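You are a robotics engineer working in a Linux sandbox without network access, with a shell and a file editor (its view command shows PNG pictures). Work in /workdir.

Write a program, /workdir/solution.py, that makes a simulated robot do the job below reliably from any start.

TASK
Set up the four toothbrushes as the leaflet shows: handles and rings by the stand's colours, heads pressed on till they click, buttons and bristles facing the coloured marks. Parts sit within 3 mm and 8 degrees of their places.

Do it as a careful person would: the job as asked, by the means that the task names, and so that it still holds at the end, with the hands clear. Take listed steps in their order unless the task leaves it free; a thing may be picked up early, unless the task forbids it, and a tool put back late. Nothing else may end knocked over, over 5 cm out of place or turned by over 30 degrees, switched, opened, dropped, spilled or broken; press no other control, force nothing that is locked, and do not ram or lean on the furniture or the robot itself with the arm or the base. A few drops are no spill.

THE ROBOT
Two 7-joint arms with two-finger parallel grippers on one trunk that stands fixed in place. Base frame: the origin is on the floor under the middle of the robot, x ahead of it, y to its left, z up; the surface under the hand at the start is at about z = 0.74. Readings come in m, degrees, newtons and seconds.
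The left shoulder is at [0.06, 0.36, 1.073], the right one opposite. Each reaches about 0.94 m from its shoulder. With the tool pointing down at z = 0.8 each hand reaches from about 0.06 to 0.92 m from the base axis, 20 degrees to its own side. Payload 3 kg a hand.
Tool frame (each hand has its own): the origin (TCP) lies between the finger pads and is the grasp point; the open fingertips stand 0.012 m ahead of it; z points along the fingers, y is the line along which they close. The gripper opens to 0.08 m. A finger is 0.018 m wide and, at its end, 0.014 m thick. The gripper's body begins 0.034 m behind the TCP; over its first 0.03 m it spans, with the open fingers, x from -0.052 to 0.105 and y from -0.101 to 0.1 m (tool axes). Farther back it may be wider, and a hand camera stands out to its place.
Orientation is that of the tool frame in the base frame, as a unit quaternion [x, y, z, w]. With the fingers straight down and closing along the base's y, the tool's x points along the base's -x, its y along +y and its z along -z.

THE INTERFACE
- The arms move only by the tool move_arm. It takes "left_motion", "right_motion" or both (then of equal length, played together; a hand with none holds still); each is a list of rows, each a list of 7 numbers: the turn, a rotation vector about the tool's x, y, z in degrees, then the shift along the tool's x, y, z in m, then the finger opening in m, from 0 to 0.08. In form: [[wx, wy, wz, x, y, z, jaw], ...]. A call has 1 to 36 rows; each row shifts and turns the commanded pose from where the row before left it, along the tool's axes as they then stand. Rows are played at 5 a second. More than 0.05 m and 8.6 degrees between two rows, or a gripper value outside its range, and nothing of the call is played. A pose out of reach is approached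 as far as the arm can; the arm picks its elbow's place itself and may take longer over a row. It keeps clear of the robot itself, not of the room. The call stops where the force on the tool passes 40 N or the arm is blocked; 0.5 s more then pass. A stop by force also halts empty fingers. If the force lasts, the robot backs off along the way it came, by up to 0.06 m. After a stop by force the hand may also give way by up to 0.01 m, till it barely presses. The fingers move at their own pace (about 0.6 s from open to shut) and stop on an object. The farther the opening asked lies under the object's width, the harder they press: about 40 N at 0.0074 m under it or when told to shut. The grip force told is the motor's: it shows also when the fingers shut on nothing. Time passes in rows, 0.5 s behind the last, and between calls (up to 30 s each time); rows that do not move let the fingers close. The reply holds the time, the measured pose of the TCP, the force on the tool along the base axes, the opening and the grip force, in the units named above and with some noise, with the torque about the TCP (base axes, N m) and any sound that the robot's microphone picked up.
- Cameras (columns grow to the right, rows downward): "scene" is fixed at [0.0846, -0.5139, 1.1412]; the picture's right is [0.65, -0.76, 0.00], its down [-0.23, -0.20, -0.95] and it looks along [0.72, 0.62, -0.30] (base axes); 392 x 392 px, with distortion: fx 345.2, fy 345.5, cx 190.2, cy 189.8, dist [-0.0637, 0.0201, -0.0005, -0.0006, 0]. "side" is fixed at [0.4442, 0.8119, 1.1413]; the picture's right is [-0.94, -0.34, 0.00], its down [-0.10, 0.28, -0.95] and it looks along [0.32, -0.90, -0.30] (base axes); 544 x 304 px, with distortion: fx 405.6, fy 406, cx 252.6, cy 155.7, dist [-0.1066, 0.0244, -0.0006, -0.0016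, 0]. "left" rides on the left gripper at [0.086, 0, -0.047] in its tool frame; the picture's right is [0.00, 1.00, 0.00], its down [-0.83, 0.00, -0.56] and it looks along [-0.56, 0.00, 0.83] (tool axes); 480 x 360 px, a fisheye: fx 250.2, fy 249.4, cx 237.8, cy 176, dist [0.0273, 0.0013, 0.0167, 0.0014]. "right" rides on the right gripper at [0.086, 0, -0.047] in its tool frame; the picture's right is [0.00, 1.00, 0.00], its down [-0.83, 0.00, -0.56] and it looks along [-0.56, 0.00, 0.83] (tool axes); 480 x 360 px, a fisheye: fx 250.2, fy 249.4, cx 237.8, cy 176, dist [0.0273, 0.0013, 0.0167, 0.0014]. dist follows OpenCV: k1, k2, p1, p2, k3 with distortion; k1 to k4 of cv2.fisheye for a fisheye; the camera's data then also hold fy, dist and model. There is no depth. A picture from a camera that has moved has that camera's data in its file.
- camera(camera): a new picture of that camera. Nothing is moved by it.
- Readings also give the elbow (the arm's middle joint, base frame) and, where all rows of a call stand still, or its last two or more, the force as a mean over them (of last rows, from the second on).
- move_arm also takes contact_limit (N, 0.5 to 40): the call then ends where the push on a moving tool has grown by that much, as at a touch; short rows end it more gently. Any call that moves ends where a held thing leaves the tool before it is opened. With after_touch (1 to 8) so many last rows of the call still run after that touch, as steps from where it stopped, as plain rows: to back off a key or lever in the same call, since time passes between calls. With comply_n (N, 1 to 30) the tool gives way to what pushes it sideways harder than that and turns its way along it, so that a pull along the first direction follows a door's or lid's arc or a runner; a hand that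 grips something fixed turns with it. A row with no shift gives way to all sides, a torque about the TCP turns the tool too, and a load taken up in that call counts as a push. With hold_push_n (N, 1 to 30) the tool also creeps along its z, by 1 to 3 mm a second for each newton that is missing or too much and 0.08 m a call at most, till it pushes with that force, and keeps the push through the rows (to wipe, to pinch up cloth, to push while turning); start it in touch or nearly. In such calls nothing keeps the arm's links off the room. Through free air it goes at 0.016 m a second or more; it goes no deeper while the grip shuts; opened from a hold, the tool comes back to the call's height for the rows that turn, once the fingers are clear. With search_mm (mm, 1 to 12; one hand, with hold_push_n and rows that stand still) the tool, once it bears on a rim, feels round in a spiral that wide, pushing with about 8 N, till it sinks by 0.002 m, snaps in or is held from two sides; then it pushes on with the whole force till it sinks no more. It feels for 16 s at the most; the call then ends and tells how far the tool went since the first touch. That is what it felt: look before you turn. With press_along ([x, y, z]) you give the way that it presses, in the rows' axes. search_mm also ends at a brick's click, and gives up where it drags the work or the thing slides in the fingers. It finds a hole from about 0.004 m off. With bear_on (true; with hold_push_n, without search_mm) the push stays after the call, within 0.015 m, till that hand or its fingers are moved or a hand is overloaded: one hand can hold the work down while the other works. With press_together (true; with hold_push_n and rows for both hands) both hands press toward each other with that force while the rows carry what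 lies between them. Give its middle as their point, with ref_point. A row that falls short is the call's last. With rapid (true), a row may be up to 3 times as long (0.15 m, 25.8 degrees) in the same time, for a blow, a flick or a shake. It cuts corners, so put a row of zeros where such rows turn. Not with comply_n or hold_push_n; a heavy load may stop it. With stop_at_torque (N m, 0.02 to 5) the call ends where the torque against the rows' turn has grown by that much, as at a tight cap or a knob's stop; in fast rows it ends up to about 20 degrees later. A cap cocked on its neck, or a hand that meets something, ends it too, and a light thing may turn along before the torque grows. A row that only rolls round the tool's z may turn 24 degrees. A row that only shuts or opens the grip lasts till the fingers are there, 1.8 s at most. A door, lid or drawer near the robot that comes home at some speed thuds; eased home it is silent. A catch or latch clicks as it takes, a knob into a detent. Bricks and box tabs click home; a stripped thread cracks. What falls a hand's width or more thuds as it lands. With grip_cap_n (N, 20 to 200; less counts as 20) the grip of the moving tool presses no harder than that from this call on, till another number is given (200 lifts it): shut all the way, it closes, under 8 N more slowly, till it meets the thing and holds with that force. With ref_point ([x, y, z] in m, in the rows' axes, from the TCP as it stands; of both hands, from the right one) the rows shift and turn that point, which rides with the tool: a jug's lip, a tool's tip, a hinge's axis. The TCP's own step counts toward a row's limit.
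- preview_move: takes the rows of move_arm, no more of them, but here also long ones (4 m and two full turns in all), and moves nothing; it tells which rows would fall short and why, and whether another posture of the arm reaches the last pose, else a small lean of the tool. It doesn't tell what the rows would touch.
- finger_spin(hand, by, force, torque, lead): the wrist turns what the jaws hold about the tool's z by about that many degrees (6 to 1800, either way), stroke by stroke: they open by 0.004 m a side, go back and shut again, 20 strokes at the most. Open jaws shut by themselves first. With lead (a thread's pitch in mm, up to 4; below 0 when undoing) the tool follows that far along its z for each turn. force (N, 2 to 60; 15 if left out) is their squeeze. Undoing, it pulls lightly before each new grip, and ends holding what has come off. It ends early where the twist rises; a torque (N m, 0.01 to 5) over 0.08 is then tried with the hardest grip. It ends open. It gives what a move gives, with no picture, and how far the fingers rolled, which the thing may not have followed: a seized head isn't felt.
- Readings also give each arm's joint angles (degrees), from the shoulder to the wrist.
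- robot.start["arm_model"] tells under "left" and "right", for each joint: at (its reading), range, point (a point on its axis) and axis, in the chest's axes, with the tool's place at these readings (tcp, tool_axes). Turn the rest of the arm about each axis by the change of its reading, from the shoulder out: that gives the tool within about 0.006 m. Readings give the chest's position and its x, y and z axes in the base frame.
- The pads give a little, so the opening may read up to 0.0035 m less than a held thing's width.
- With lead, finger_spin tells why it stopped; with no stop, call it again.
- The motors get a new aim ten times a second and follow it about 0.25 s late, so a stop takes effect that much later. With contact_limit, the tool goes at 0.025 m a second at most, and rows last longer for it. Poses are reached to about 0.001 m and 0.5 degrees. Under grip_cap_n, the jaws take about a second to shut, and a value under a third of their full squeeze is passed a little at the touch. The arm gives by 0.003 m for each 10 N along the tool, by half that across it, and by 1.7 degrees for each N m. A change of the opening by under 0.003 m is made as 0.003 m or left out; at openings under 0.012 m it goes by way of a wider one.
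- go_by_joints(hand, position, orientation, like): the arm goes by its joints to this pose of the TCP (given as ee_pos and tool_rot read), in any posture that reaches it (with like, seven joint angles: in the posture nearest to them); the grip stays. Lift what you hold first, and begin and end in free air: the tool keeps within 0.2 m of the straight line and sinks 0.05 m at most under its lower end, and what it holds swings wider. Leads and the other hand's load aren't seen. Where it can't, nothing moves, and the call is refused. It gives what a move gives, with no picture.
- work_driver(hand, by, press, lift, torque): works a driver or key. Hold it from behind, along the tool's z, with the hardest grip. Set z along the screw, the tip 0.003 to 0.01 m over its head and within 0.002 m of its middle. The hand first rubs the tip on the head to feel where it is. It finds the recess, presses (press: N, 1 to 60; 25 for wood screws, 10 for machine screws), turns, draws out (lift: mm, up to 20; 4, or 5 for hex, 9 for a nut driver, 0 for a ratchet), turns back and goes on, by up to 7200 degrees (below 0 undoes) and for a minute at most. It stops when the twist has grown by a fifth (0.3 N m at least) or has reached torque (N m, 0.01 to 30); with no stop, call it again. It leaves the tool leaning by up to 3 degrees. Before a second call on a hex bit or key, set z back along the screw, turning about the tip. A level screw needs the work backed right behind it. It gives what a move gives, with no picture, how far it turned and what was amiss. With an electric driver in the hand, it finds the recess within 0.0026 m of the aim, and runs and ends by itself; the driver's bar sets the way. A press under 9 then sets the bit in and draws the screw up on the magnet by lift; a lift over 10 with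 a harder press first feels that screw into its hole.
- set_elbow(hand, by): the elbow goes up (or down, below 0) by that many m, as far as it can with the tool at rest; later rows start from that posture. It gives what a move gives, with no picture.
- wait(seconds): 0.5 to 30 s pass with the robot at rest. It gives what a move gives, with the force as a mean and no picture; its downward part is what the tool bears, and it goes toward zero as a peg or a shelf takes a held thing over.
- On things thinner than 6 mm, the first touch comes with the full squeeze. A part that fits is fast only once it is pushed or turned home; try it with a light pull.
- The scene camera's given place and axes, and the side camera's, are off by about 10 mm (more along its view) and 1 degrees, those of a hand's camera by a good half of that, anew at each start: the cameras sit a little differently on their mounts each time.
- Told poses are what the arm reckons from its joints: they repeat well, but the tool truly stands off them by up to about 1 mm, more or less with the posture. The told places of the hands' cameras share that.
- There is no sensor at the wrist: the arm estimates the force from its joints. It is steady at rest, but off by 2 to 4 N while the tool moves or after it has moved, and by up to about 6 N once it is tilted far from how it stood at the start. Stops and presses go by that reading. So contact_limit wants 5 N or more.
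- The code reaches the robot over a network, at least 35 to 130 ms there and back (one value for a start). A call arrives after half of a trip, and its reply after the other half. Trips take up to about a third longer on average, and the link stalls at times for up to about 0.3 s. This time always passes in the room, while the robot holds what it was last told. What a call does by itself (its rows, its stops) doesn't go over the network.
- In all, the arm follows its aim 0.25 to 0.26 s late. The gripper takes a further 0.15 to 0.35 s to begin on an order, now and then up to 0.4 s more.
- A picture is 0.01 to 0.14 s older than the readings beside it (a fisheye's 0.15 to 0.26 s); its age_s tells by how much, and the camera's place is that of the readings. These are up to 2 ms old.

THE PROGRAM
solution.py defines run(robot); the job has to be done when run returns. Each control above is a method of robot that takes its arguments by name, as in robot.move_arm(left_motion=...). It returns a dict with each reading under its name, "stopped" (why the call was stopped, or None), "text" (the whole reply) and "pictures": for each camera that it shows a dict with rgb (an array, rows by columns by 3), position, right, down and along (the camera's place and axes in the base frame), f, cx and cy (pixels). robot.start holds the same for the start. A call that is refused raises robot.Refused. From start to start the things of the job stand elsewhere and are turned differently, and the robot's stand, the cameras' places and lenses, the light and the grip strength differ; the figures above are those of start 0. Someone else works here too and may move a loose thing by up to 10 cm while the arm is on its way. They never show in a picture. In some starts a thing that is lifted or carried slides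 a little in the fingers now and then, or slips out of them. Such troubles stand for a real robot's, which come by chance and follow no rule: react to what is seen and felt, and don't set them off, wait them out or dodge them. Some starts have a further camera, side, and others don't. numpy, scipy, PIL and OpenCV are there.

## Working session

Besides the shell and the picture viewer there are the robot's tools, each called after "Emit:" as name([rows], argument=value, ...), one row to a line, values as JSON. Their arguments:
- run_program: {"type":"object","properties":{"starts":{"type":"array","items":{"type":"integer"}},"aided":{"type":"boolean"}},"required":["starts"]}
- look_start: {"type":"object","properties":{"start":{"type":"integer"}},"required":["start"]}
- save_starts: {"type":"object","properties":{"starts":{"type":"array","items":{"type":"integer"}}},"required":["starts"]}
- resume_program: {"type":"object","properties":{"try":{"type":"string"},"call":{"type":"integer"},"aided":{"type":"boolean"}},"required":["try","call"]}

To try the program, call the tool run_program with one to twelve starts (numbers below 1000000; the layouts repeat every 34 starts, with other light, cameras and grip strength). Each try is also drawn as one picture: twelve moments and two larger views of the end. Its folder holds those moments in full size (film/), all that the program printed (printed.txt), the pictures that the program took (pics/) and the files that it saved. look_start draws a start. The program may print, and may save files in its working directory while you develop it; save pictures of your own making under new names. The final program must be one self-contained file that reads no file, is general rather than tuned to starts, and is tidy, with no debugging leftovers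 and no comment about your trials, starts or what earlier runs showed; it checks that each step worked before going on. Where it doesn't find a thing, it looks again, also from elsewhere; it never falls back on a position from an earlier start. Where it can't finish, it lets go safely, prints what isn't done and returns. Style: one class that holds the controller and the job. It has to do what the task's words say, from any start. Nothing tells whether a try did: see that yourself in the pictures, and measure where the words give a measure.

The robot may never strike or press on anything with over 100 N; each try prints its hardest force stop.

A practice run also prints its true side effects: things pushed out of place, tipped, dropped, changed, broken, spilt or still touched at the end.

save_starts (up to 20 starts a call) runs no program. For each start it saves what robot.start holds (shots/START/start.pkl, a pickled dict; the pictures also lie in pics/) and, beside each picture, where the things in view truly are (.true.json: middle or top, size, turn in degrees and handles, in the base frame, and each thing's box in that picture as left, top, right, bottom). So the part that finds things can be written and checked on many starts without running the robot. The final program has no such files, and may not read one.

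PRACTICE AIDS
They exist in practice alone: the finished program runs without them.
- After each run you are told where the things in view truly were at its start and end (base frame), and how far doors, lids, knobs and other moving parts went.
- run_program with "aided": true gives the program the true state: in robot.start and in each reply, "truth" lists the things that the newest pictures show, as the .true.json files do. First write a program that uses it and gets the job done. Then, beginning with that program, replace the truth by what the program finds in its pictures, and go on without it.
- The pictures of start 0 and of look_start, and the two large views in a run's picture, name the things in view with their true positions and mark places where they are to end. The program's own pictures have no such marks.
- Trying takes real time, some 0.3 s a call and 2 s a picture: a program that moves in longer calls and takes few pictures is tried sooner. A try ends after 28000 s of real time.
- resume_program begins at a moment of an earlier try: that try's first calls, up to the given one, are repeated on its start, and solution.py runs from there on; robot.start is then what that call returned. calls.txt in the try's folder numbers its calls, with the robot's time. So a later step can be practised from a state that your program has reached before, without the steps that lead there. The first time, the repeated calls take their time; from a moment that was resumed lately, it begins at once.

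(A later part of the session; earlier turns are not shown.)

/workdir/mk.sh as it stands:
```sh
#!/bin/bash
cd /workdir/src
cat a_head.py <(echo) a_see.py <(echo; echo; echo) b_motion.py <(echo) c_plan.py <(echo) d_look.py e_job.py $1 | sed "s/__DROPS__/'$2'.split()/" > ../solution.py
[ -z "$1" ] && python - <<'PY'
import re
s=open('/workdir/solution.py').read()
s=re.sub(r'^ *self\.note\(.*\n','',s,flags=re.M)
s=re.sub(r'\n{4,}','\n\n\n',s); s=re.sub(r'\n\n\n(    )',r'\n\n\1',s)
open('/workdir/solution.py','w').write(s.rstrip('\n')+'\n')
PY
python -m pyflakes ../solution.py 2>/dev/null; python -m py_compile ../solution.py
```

```bash
cd /workdir && ./mk.sh && python tidy.py; cp solution.py old/final_v5.py; wc -l solution.py; md5sum solution.py old/final_v5.py
```

```text
unused top: ['__init__']
attrs never read: {'white'}
1746 solution.py
1f9ac5adb9db2b7a3ef67fb0fcafb38a  solution.py
1f9ac5adb9db2b7a3ef67fb0fcafb38a  old/final_v5.py
```

Emit:
run_program(starts=[1012,1013,1014,1015,1016,1017,1018,1019,1020,1021,1022,1023])

```text
start 1012: the program ran to its end; ended at 762 s after 605 calls; force stops 0; side effects: none; picture: runs/041_start1012/film.png
truly, at the start (base frame, m): blue toothbrush handle middle [0.742, 0.226, 0.828], turned -71.0 degrees; blue marker ring middle [0.66, -0.297, 0.768], turned -77.0 degrees; green toothbrush handle middle [0.695, 0.3, 0.828], turned -144.0 degrees; green marker ring middle [0.638, -0.2, 0.768], turned -77.0 degrees; pink toothbrush handle middle [0.689, 0.417, 0.828], turned -58.0 degrees; pink marker ring middle [0.67, -0.346, 0.768], turned -77.0 degrees; orange toothbrush handle middle [0.814, 0.294, 0.828], turned -77.0 degrees; orange marker ring middle [0.649, -0.249, 0.768], turned -77.0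 degrees; brush head middle [0.691, -0.187, 0.79], turned -97.0 degrees; brush head middle [0.702, -0.237, 0.79], turned -62.0 degrees; brush head middle [0.713, -0.286, 0.79], turned -77.0 degrees; brush head middle [0.724, -0.335, 0.79], turned -47.0 degrees; brush head board middle [0.682, -0.267, 0.754], turned -77.0 degrees; toothbrush charging stand middle [0.778, 0.05, 0.755], turned -90.0 degrees
truly, at the end (base frame, m): blue toothbrush handle middle [0.787, 0.137, 0.835], turned -91.0 degrees; blue marker ring middle [0.787, 0.136, 0.9], turned -102.0 degrees; green toothbrush handle middle [0.786, 0.079, 0.835], turned -93.0 degrees; green marker ring middle [0.786, 0.079, 0.9], turned -54.0 degrees; pink toothbrush handle middle [0.786, 0.021, 0.835], turned -87.0 degrees; pink marker ring middle [0.787, 0.021, 0.9], turned -69.0 degrees; orange toothbrush handle middle [0.786, -0.037, 0.835], turned -88.0 degrees; orange marker ring middle [0.786, -0.037, 0.9], turned -77.0 degrees; brush head middle [0.785, 0.137, 0.94], turned -91.0 degrees; brush head middle [0.784, 0.079, 0.94], turned -91.0 degrees; brush head middle [0.785, 0.021, 0.94], turned -89.0 degrees; brush head middle [0.785, -0.037, 0.94], turned -89.0 degrees
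All four toothbrushes are set up.

start 1013: the program ran to its end; ended at 902 s after 703 calls; force stops 0; side effects: none; picture: runs/041_start1013/film.png
truly, at the start (base frame, m): blue toothbrush handle middle [0.785, 0.208, 0.828], turned -98.0 degrees; blue marker ring middle [0.661, -0.242, 0.768], turned -96.0 degrees; green toothbrush handle middle [0.864, 0.343, 0.828], turned -162.0 degrees; green marker ring middle [0.672, -0.143, 0.768], turned -96.0 degrees; pink toothbrush handle middle [0.71, 0.232, 0.828], turned -56.0 degrees; pink marker ring middle [0.656, -0.292, 0.768], turned -96.0 degrees; orange toothbrush handle middle [0.79, 0.266, 0.828], turned -115.0 degrees; orange marker ring middle [0.666, -0.193, 0.768], turned -96.0 degrees; brush head middle [0.726, -0.148, 0.79], turned -116.0 degrees; brush head middle [0.72, -0.199, 0.79], turned -81.0 degrees; brush head middle [0.715, -0.248, 0.79], turned -96.0 degrees; brush head middle [0.71, -0.299, 0.79], turned -66.0 degrees; brush head board middle [0.691, -0.221, 0.754], turned -96.0 degrees
truly, at the end (base frame, m): blue toothbrush handle middle [0.837, 0.086, 0.835], turned -89.0 degrees; blue marker ring middle [0.837, 0.086, 0.9], turned -95.0 degrees; green toothbrush handle middle [0.836, 0.029, 0.835], turned -91.0 degrees; green marker ring middle [0.837, 0.03, 0.9], turned -42.0 degrees; pink toothbrush handle middle [0.837, -0.029, 0.835], turned -88.0 degrees; pink marker ring middle [0.836, -0.03, 0.9], turned -93.0 degrees; orange toothbrush handle middle [0.837, -0.087, 0.835], turned -91.0 degrees; orange marker ring middle [0.836, -0.087, 0.9], turned -65.0 degrees; brush head middle [0.835, 0.086, 0.94], turned -89.0 degrees; brush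 head middle [0.835, 0.03, 0.94], turned -91.0 degrees; brush head middle [0.835, -0.029, 0.94], turned -90.0 degrees; brush head middle [0.835, -0.087, 0.94], turned -91.0 degrees
All four toothbrushes are set up.

start 1014: the program ran to its end; ended at 769 s after 634 calls; force stops 0; side effects: none; picture: runs/041_start1014/film.png
truly, at the start (base frame, m): blue toothbrush handle middle [0.722, 0.168, 0.828], turned -89.0 degrees; blue marker ring middle [0.62, -0.259, 0.768], turned -126.0 degrees; green toothbrush handle middle [0.88, 0.298, 0.828], turned -159.0 degrees; green marker ring middle [0.679, -0.179, 0.768], turned -126.0 degrees; pink toothbrush handle middle [0.702, 0.282, 0.828], turned -88.0 degrees; pink marker ring middle [0.59, -0.3, 0.768], turned -126.0 degrees; orange toothbrush handle middle [0.811, 0.176, 0.828], turned -85.0 degrees; orange marker ring middle [0.649, -0.219, 0.768], turned -126.0 degrees; brush head middle [0.723, -0.21, 0.79], turned -146.0 degrees; brush head middle [0.693, -0.252, 0.79], turned -111.0 degrees; brush head middle [0.663, -0.291, 0.79], turned -126.0 degrees; brush head middle [0.634, -0.333, 0.79], turned -96.0 degrees; brush head board middle [0.657, -0.256, 0.754], turned -126.0 degrees; toothbrush charging stand middle [0.778, 0.0, 0.755], turned -90.0 degrees
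truly, at the end (base frame, m): blue toothbrush handle middle [0.787, 0.087, 0.835], turned -91.0 degrees; blue marker ring middle [0.787, 0.087, 0.9], turned -120.0 degrees; green toothbrush handle middle [0.786, 0.029, 0.835], turned -89.0 degrees; green marker ring middle [0.786, 0.029, 0.9], turned -113.0 degrees; pink toothbrush handle middle [0.786, -0.028, 0.835], turned -90.0 degrees; pink marker ring middle [0.786, -0.029, 0.9], turned -93.0 degrees; orange toothbrush handle middle [0.786, -0.087, 0.835], turned -89.0 degrees; orange marker ring middle [0.786, -0.087, 0.9], turned -83.0 degrees; brush head middle [0.785, 0.087, 0.94], turned -91.0 degrees; brush head middle [0.784, 0.03, 0.94], turned -92.0 degrees; brush head middle [0.784, -0.028, 0.94], turned -91.0 degrees; brush head middle [0.785, -0.087, 0.94], turned -91.0 degrees
All four toothbrushes are set up.

start 1015: the program ran to its end; ended at 761 s after 593 calls; force stops 0; side effects: none; picture: runs/041_start1015/film.png
truly, at the start (base frame, m): blue toothbrush handle middle [0.662, 0.214, 0.828], turned -87.0 degrees; blue marker ring middle [0.763, -0.34, 0.768], turned -114.0 degrees; green toothbrush handle middle [0.92, 0.265, 0.828], turned -127.0 degrees; green marker ring middle [0.804, -0.249, 0.768], turned -114.0 degrees; pink toothbrush handle middle [0.719, 0.188, 0.828], turned -113.0 degrees; pink marker ring middle [0.743, -0.386, 0.768], turned -114.0 degrees; orange toothbrush handle middle [0.816, 0.138, 0.828], turned -127.0 degrees; orange marker ring middle [0.784, -0.295, 0.768], turned -114.0 degrees; brush head middle [0.854, -0.271, 0.79], turned -134.0 degrees; brush head middle [0.833, -0.317, 0.79], turned -99.0 degrees; brush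 head middle [0.813, -0.363, 0.79], turned -114.0 degrees; brush head middle [0.792, -0.409, 0.79], turned -84.0 degrees; toothbrush charging stand middle [0.778, -0.05, 0.755], turned -90.0 degrees
truly, at the end (base frame, m): blue toothbrush handle middle [0.787, 0.037, 0.835], turned -90.0 degrees; blue marker ring middle [0.787, 0.037, 0.9], turned -96.0 degrees; green toothbrush handle middle [0.787, -0.021, 0.835], turned -91.0 degrees; green marker ring middle [0.787, -0.021, 0.9], turned -30.0 degrees; pink toothbrush handle middle [0.787, -0.08, 0.835], turned -89.0 degrees; pink marker ring middle [0.787, -0.08, 0.9], turned -114.0 degrees; orange toothbrush handle middle [0.787, -0.137, 0.835], turned -90.0 degrees; orange marker ring middle [0.787, -0.137, 0.9], turned -89.0 degrees; brush head middle [0.785, 0.037, 0.94], turned -89.0 degrees; brush head middle [0.785, -0.021, 0.94], turned -90.0 degrees; brush head middle [0.785, -0.08, 0.94], turned -91.0 degrees; brush head middle [0.785, -0.137, 0.94], turned -91.0 degrees
All four toothbrushes are set up.

start 1016: the program ran to its end; ended at 2849 s after 1669 calls; force stops 0; side effects: none; picture: runs/041_start1016/film.png
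truly, at the start (base frame, m): blue toothbrush handle middle [0.624, 0.157, 0.828], turned -95.0 degrees; blue marker ring middle [0.699, -0.246, 0.768], turned -122.0 degrees; green toothbrush handle middle [0.69, 0.289, 0.828], turned -163.0 degrees; green marker ring middle [0.751, -0.16, 0.768], turned -122.0 degrees; pink toothbrush handle middle [0.579, 0.3, 0.828], turned -101.0 degrees; pink marker ring middle [0.673, -0.288, 0.768], turned -122.0 degrees; orange toothbrush handle middle [0.875, 0.223, 0.828], turned -94.0 degrees; orange marker ring middle [0.725, -0.203, 0.768], turned -122.0 degrees; brush head middle [0.798, -0.188, 0.79], turned -142.0 degrees; brush head middle [0.771, -0.232, 0.79], turned -107.0 degrees; brush head middle [0.745, -0.274, 0.79], turned -122.0 degrees; brush head middle [0.719, -0.318, 0.79], turned -92.0 degrees; brush head board middle [0.736, -0.239, 0.754], turned -122.0 degrees; toothbrush charging stand middle [0.778, 0.05, 0.755], turned -90.0 degrees
truly, at the end (base frame, m): blue toothbrush handle middle [0.785, 0.137, 0.835], turned -92.0 degrees; blue marker ring middle [0.785, 0.137, 0.9], turned -112.0 degrees; green toothbrush handle middle [0.786, 0.079, 0.835], turned -90.0 degrees; green marker ring middle [0.786, 0.079, 0.9], turned -111.0 degrees; pink toothbrush handle middle [0.787, 0.02, 0.835], turned -90.0 degrees; pink marker ring middle [0.787, 0.02, 0.9], turned -119.0 degrees; orange toothbrush handle middle [0.786, -0.037, 0.835], turned -92.0 degrees; orange marker ring middle [0.786, -0.038, 0.9], turned -102.0 degrees; brush head middle [0.784, 0.079, 0.94], turned -89.0 degrees; brush head middle [0.662, 0.034, 0.747], turned -108.0 degrees; brush head middle [0.785, 0.02, 0.94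], turned -90.0 degrees; brush head middle [0.7, -0.353, 0.747], turned 68.0 degrees
Looking again: the head for the green handle has slipped out of the fingers.
Looking again: the head for the blue handle has slipped out of the fingers.
Looking again: the head for the blue handle is not where it was.
Looking again: the head for the blue handle is not where it was.
Looking again: the head for the orange handle has slipped out of the fingers.
Looking again: the head for the blue handle is not where it was.
Looking again: the head for the blue handle is not where it was.
Looking again: the head for the blue handle is not where it was.
Looking again: the head for the blue handle is not where it was.
Looking again: the head for the blue handle is not where it was.
Looking again: the head for the blue handle is not where it was.
Looking again: the head for the blue handle is not where it was.
Looking again: the head for the blue handle is not where it was.
Looking again: the head for the blue handle is not where it was.
Looking again: the head for the orange handle is not to be seen or not to be reached.
Looking again: the head for the orange handle is not to be seen or not to be reached.
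Looking again: the head for the orange handle is not to be seen or not to be reached.
Looking again: the head for the orange handle is not to be seen or not to be reached.
Looking again: the head for the orange handle is not to be seen or not to be reached.
Not done: head for the blue handle, head for the orange handle.

start 1017: the program ran to its end; ended at 1120 s after 771 calls; force stops 0; side effects: none; picture: runs/041_start1017/film.png
truly, at the start (base frame, m): blue toothbrush handle middle [0.745, 0.15, 0.828], turned -99.0 degrees; blue marker ring middle [0.673, -0.304, 0.768], turned -74.0 degrees; green toothbrush handle middle [0.747, 0.385, 0.828], turned -103.0 degrees; green marker ring middle [0.646, -0.208, 0.768], turned -74.0 degrees; pink toothbrush handle middle [0.811, 0.35, 0.828], turned -107.0 degrees; pink marker ring middle [0.687, -0.352, 0.768], turned -74.0 degrees; orange toothbrush handle middle [0.753, 0.235, 0.828], turned -128.0 degrees; orange marker ring middle [0.66, -0.256, 0.768], turned -74.0 degrees; brush head middle [0.699, -0.193, 0.79], turned -94.0 degrees; brush head middle [0.712, -0.242, 0.79], turned -59.0 degrees; brush head middle [0.726, -0.289, 0.79], turned -74.0 degrees; brush head middle [0.74, -0.338, 0.79], turned -44.0 degrees; brush head board middle [0.694, -0.273, 0.754], turned -74.0 degrees; toothbrush charging stand middle [0.828, 0.0, 0.755], turned -90.0 degrees
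truly, at the end (base frame, m): blue toothbrush handle middle [0.837, 0.087, 0.835], turned -91.0 degrees; blue marker ring middle [0.836, 0.087, 0.9], turned -94.0 degrees; green toothbrush handle middle [0.837, 0.029, 0.835], turned -88.0 degrees; green marker ring middle [0.837, 0.029, 0.9], turned -49.0 degrees; pink toothbrush handle middle [0.836, -0.029, 0.835], turned -90.0 degrees; pink marker ring middle [0.836, -0.029, 0.9], turned -72.0 degrees; orange toothbrush handle middle [0.836, -0.087, 0.835], turned -88.0 degrees; orange marker ring middle [0.836, -0.087, 0.9], turned -55.0 degrees; brush head middle [0.835, 0.087, 0.94], turned -90.0 degrees; brush head middle [0.835, 0.029, 0.94], turned -90.0 degrees; brush head middle [0.834, -0.029, 0.94], turned -90.0 degrees; brush head middle [0.834, -0.087, 0.94], turned -89.0 degrees
Looking again: the orange ring is not where it was.
Looking again: the orange ring is not where it was.
Looking again: the orange ring is not where it was.
All four toothbrushes are set up.

start 1018: the program ran to its end; ended at 778 s after 603 calls; force stops 0; side effects: none; picture: runs/041_start1018/film.png
truly, at the start (base frame, m): blue toothbrush handle middle [0.627, 0.24, 0.828], turned -73.0 degrees; blue marker ring middle [0.614, -0.352, 0.768], turned -82.0 degrees; green toothbrush handle middle [0.864, 0.355, 0.828], turned -144.0 degrees; green marker ring middle [0.599, -0.253, 0.768], turned -82.0 degrees; pink toothbrush handle middle [0.588, 0.302, 0.828], turned -51.0 degrees; pink marker ring middle [0.621, -0.402, 0.768], turned -82.0 degrees; orange toothbrush handle middle [0.768, 0.269, 0.828], turned -92.0 degrees; orange marker ring middle [0.607, -0.303, 0.768], turned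 -82.0 degrees; brush head middle [0.653, -0.245, 0.79], turned -102.0 degrees; brush head middle [0.66, -0.295, 0.79], turned -67.0 degrees; brush head middle [0.668, -0.344, 0.79], turned -82.0 degrees; brush head middle [0.675, -0.395, 0.79], turned -52.0 degrees; brush head board middle [0.638, -0.323, 0.754], turned -82.0 degrees; toothbrush charging stand middle [0.778, 0.0, 0.755], turned -90.0 degrees
truly, at the end (base frame, m): blue toothbrush handle middle [0.787, 0.087, 0.835], turned -92.0 degrees; blue marker ring middle [0.787, 0.087, 0.9], turned -82.0 degrees; green toothbrush handle middle [0.786, 0.029, 0.835], turned -94.0 degrees; green marker ring middle [0.786, 0.028, 0.9], turned -62.0 degrees; pink toothbrush handle middle [0.787, -0.029, 0.835], turned -90.0 degrees; pink marker ring middle [0.787, -0.029, 0.9], turned -77.0 degrees; orange toothbrush handle middle [0.786, -0.087, 0.835], turned -90.0 degrees; orange marker ring middle [0.785, -0.087, 0.9], turned -82.0 degrees; brush head middle [0.785, 0.087, 0.94], turned -90.0 degrees; brush head middle [0.785, 0.029, 0.94], turned -90.0 degrees; brush head middle [0.785, -0.029, 0.94], turned -90.0 degrees; brush head middle [0.784, -0.087, 0.94], turned -89.0 degrees; brush head board middle [0.638, -0.323, 0.754], turned -82.0 degrees
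All four toothbrushes are set up.

start 1019: the program ran to its end; ended at 861 s after 679 calls; force stops 0; side effects: none; picture: runs/041_start1019/film.png
truly, at the start (base frame, m): blue toothbrush handle middle [0.768, 0.334, 0.828], turned -95.0 degrees; blue marker ring middle [0.707, -0.149, 0.768], turned -103.0 degrees; green toothbrush handle middle [0.93, 0.425, 0.828], turned -93.0 degrees; green marker ring middle [0.729, -0.051, 0.768], turned -103.0 degrees; pink toothbrush handle middle [0.761, 0.421, 0.828], turned -100.0 degrees; pink marker ring middle [0.696, -0.198, 0.768], turned -103.0 degrees; orange toothbrush handle middle [0.835, 0.299, 0.828], turned -120.0 degrees; orange marker ring middle [0.718, -0.1, 0.768], turned -103.0 degrees; brush head middle [0.782, -0.063, 0.79], turned -123.0 degrees; brush head middle [0.771, -0.112, 0.79], turned -88.0 degrees; brush head middle [0.76, -0.161, 0.79], turned -103.0 degrees; brush head middle [0.749, -0.21, 0.79], turned -73.0 degrees; brush head board middle [0.74, -0.131, 0.754], turned -103.0 degrees; toothbrush charging stand middle [0.878, 0.1, 0.755], turned -90.0 degrees
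truly, at the end (base frame, m): blue toothbrush handle middle [0.885, 0.187, 0.835], turned -90.0 degrees; blue marker ring middle [0.885, 0.187, 0.9], turned -92.0 degrees; green toothbrush handle middle [0.886, 0.128, 0.835], turned -89.0 degrees; green marker ring middle [0.886, 0.128, 0.9], turned -82.0 degrees; pink toothbrush handle middle [0.887, 0.071, 0.835], turned -89.0 degrees; pink marker ring middle [0.886, 0.071, 0.9], turned -81.0 degrees; orange toothbrush handle middle [0.886, 0.013, 0.835], turned -89.0 degrees; orange marker ring middle [0.886, 0.013, 0.9], turned -98.0 degrees; brush head middle [0.884, 0.187, 0.94], turned -87.0 degrees; brush head middle [0.884, 0.128, 0.94], turned -89.0 degrees; brush head middle [0.885, 0.071, 0.94], turned -88.0 degrees; brush head middle [0.884, 0.012, 0.94], turned -88.0 degrees
All four toothbrushes are set up.

start 1020: the program ran to its end; ended at 829 s after 638 calls; force stops 0; side effects: none; picture: runs/041_start1020/film.png
truly, at the start (base frame, m): blue toothbrush handle middle [0.681, 0.164, 0.828], turned -33.0 degrees; blue marker ring middle [0.695, -0.275, 0.768], turned -100.0 degrees; green toothbrush handle middle [0.697, 0.306, 0.828], turned -131.0 degrees; green marker ring middle [0.714, -0.176, 0.768], turned -100.0 degrees; pink toothbrush handle middle [0.753, 0.385, 0.828], turned -74.0 degrees; pink marker ring middle [0.686, -0.324, 0.768], turned -100.0 degrees; orange toothbrush handle middle [0.753, 0.312, 0.828], turned -130.0 degrees; orange marker ring middle [0.704, -0.226, 0.768], turned -100.0 degrees; brush head middle [0.767, -0.186, 0.79], turned -120.0 degrees; brush head middle [0.758, -0.236, 0.79], turned -85.0 degrees; brush head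 middle [0.749, -0.284, 0.79], turned -100.0 degrees; brush head middle [0.74, -0.335, 0.79], turned -70.0 degrees; brush head board middle [0.728, -0.255, 0.754], turned -100.0 degrees; toothbrush charging stand middle [0.778, 0.05, 0.755], turned -90.0 degrees
truly, at the end (base frame, m): blue toothbrush handle middle [0.787, 0.137, 0.835], turned -91.0 degrees; blue marker ring middle [0.787, 0.136, 0.9], turned -69.0 degrees; green toothbrush handle middle [0.787, 0.079, 0.835], turned -92.0 degrees; green marker ring middle [0.787, 0.079, 0.9], turned -88.0 degrees; pink toothbrush handle middle [0.787, 0.021, 0.835], turned -90.0 degrees; pink marker ring middle [0.787, 0.022, 0.9], turned -94.0 degrees; orange toothbrush handle middle [0.786, -0.036, 0.835], turned -91.0 degrees; orange marker ring middle [0.786, -0.037, 0.9], turned -67.0 degrees; brush head middle [0.785, 0.136, 0.94], turned -89.0 degrees; brush head middle [0.785, 0.079, 0.94], turned -90.0 degrees; brush head middle [0.785, 0.021, 0.94], turned -90.0 degrees; brush head middle [0.785, -0.036, 0.94], turned -91.0 degrees
All four toothbrushes are set up.

start 1021: the program ran to its end; ended at 786 s after 616 calls; force stops 0; side effects: none; picture: runs/041_start1021/film.png
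truly, at the start (base frame, m): blue toothbrush handle middle [0.793, 0.245, 0.828], turned -66.0 degrees; blue marker ring middle [0.629, -0.364, 0.768], turned -97.0 degrees; green toothbrush handle middle [0.91, 0.197, 0.828], turned -139.0 degrees; green marker ring middle [0.642, -0.264, 0.768], turned -97.0 degrees; pink toothbrush handle middle [0.676, 0.294, 0.828], turned -65.0 degrees; pink marker ring middle [0.623, -0.413, 0.768], turned -97.0 degrees; orange toothbrush handle middle [0.777, 0.158, 0.828], turned -112.0 degrees; orange marker ring middle [0.636, -0.314, 0.768], turned -97.0 degrees; brush head middle [0.696, -0.271, 0.79], turned -117.0 degrees; brush head middle [0.689, -0.321, 0.79], turned -82.0 degrees; brush head middle [0.683, -0.37, 0.79], turned -97.0 degrees; brush head middle [0.677, -0.421, 0.79], turned -67.0 degrees; brush head board middle [0.66, -0.342, 0.754], turned -97.0 degrees; toothbrush charging stand middle [0.778, -0.05, 0.755], turned -90.0 degrees
truly, at the end (base frame, m): blue toothbrush handle middle [0.786, 0.037, 0.835], turned -93.0 degrees; blue marker ring middle [0.786, 0.037, 0.9], turned -87.0 degrees; green toothbrush handle middle [0.787, -0.021, 0.835], turned -91.0 degrees; green marker ring middle [0.787, -0.021, 0.9], turned -54.0 degrees; pink toothbrush handle middle [0.786, -0.079, 0.835], turned -93.0 degrees; pink marker ring middle [0.785, -0.079, 0.9], turned -92.0 degrees; orange toothbrush handle middle [0.786, -0.136, 0.835], turned -90.0 degrees; orange marker ring middle [0.786, -0.137, 0.9], turned -88.0 degrees; brush head middle [0.785, 0.037, 0.94], turned -91.0 degrees; brush head middle [0.785, -0.021, 0.94], turned -91.0 degrees; brush head middle [0.784, -0.079, 0.94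], turned -90.0 degrees; brush head middle [0.784, -0.136, 0.94], turned -91.0 degrees; brush head board middle [0.66, -0.342, 0.754], turned -97.0 degrees
All four toothbrushes are set up.

start 1022: the program ran to its end; ended at 769 s after 590 calls; force stops 0; side effects: none; picture: runs/041_start1022/film.png
truly, at the start (base frame, m): blue toothbrush handle middle [0.601, 0.293, 0.828], turned -86.0 degrees; blue marker ring middle [0.619, -0.157, 0.768], turned -70.0 degrees; green toothbrush handle middle [0.732, 0.491, 0.828], turned -112.0 degrees; green marker ring middle [0.585, -0.063, 0.768], turned -70.0 degrees; pink toothbrush handle middle [0.633, 0.434, 0.828], turned -68.0 degrees; pink marker ring middle [0.636, -0.204, 0.768], turned -70.0 degrees; orange toothbrush handle middle [0.666, 0.267, 0.828], turned -127.0 degrees; orange marker ring middle [0.602, -0.11, 0.768], turned -70.0 degrees; brush head middle [0.635, -0.044, 0.79], turned -90.0 degrees; brush head middle [0.653, -0.092, 0.79], turned -55.0 degrees; brush head middle [0.67, -0.138, 0.79], turned -70.0 degrees; brush head middle [0.688, -0.186, 0.79], turned -40.0 degrees; brush head board middle [0.637, -0.124, 0.754], turned -70.0 degrees
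truly, at the end (base frame, m): blue toothbrush handle middle [0.787, 0.187, 0.835], turned -90.0 degrees; blue marker ring middle [0.787, 0.187, 0.9], turned -86.0 degrees; green toothbrush handle middle [0.787, 0.129, 0.835], turned -89.0 degrees; green marker ring middle [0.787, 0.129, 0.9], turned -65.0 degrees; pink toothbrush handle middle [0.786, 0.071, 0.835], turned -90.0 degrees; pink marker ring middle [0.787, 0.072, 0.9], turned -85.0 degrees; orange toothbrush handle middle [0.786, 0.014, 0.835], turned -89.0 degrees; orange marker ring middle [0.786, 0.013, 0.9], turned -70.0 degrees; brush head middle [0.785, 0.187, 0.94], turned -91.0 degrees; brush head middle [0.785, 0.129, 0.94], turned -90.0 degrees; brush head middle [0.785, 0.072, 0.94], turned -92.0 degrees; brush head middle [0.784, 0.014, 0.94], turned -90.0 degrees
All four toothbrushes are set up.

start 1023: the program ran to its end; ended at 770 s after 610 calls; force stops 0; side effects: none; picture: runs/041_start1023/film.png
truly, at the start (base frame, m): blue toothbrush handle middle [0.594, 0.117, 0.828], turned -93.0 degrees; blue marker ring middle [0.747, -0.338, 0.768], turned -70.0 degrees; green toothbrush handle middle [0.937, 0.234, 0.828], turned -118.0 degrees; green marker ring middle [0.712, -0.244, 0.768], turned -70.0 degrees; pink toothbrush handle middle [0.789, 0.302, 0.828], turned -55.0 degrees; pink marker ring middle [0.764, -0.385, 0.768], turned -70.0 degrees; orange toothbrush handle middle [0.83, 0.155, 0.828], turned -91.0 degrees; orange marker ring middle [0.73, -0.291, 0.768], turned -70.0 degrees; brush head middle [0.763, -0.225, 0.79], turned -90.0 degrees; brush head middle [0.781, -0.272, 0.79], turned -55.0 degrees; brush head middle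 [0.798, -0.319, 0.79], turned -70.0 degrees; brush head middle [0.816, -0.367, 0.79], turned -40.0 degrees
truly, at the end (base frame, m): blue toothbrush handle middle [0.786, 0.037, 0.835], turned -91.0 degrees; blue marker ring middle [0.786, 0.037, 0.9], turned -80.0 degrees; green toothbrush handle middle [0.787, -0.021, 0.835], turned -90.0 degrees; green marker ring middle [0.787, -0.021, 0.9], turned -39.0 degrees; pink toothbrush handle middle [0.787, -0.08, 0.835], turned -92.0 degrees; pink marker ring middle [0.787, -0.08, 0.9], turned -66.0 degrees; orange toothbrush handle middle [0.786, -0.137, 0.835], turned -91.0 degrees; orange marker ring middle [0.786, -0.136, 0.9], turned -70.0 degrees; brush head middle [0.784, 0.037, 0.94], turned -90.0 degrees; brush head middle [0.785, -0.021, 0.94], turned -88.0 degrees; brush head middle [0.785, -0.08, 0.94], turned -91.0 degrees; brush head middle [0.785, -0.137, 0.94], turned -90.0 degrees
All four toothbrushes are set up.
```

View /workdir/runs/041_start1016/film.png

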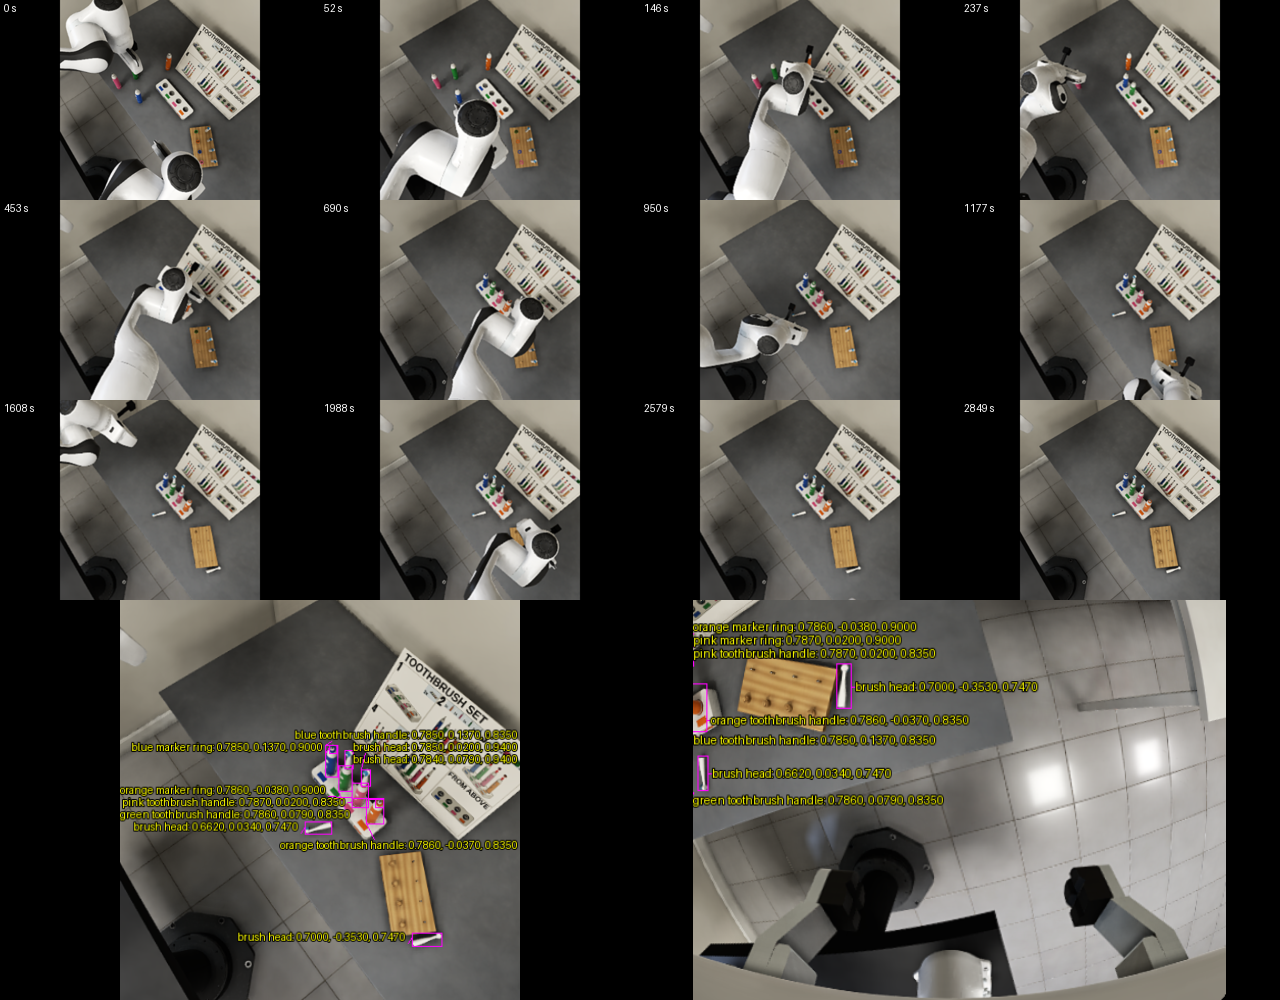

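```bash
cd /workdir; ls runs/041_start1016 runs/041_start1016/film; ls runs/041_start1016/pics | wc -l; head -30 runs/041_start1016/calls.txt; wc -l src/*.py
```

```text
runs/041_start1016:
calls.txt
film
film.png
pics
printed.txt
solution.py

runs/041_start1016/film:
00_0s.png
01_52s.png
02_146s.png
03_237s.png
04_453s.png
05_690s.png
06_950s.png
07_1177s.png
08_1608s.png
09_1988s.png
10_2579s.png
11_2849s.png
780
1 1.3 s move_arm
2 2.5 s move_arm
3 3.3 s move_arm
4 8.8 s go_by_joints
5 10.3 s go_by_joints
6 11.4 s wait
7 11.6 s camera
8 14.1 s go_by_joints
9 15.2 s wait
10 15.3 s camera
11 21.7 s go_by_joints
12 22.8 s wait
13 23.0 s camera
14 24.8 s go_by_joints
15 25.9 s wait
16 26.1 s camera
17 27.8 s go_by_joints
18 28.9 s wait
19 29.0 s camera
20 31.5 s go_by_joints
21 33.0 s go_by_joints
22 34.1 s wait
23 34.2 s camera
24 36.5 s go_by_joints
25 37.6 s wait
26 37.7 s camera
27 40.0 s go_by_joints
28 41.5 s go_by_joints
29 46.5 s go_by_joints
30 47.6 s wait
   182 src/a_head.py
   452 src/a_see.py
   252 src/b_motion.py
   271 src/c_plan.py
   325 src/d_look.py
   282 src/e_job.py
     6 src/ed.py
    12 src/t_279.py
     8 src/t_a.py
     6 src/t_b.py
     9 src/t_c.py
    24 src/t_cmp.py
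    29 src/t_col.py
    25 src/t_f.py
    10 src/t_g.py
    45 src/t_h.py
    13 src/t_hh.py
    12 src/t_k.py
    48 src/t_kin.py
    17 src/t_l.py
    20 src/t_l2.py
    14 src/t_lh.py
    13 src/t_ly.py
    55 src/t_mc.py
    16 src/t_mk.py
    10 src/t_mv.py
    26 src/t_nb.py
    12 src/t_nb2.py
     7 src/t_o.py
    19 src/t_o2.py
    13 src/t_o3.py
    62 src/t_p.py
    10 src/t_palm.py
    26 src/t_plan.py
    10 src/t_r.py
     4 src/t_s.py
    26 src/t_st.py
     6 src/t_st2.py
    22 src/t_why.py
    19 src/t_y.py
    28 src/tj.py
    42 src/tl.py
    10 src/tl2.py
    79 src/z_aided.py
    69 src/z_dev.py
    30 src/z_drop.py
    17 src/z_exp.py
    22 src/z_go.py
    18 src/z_shift.py
    21 src/z_survey.py
    18 src/z_way.py
  2772 total
```

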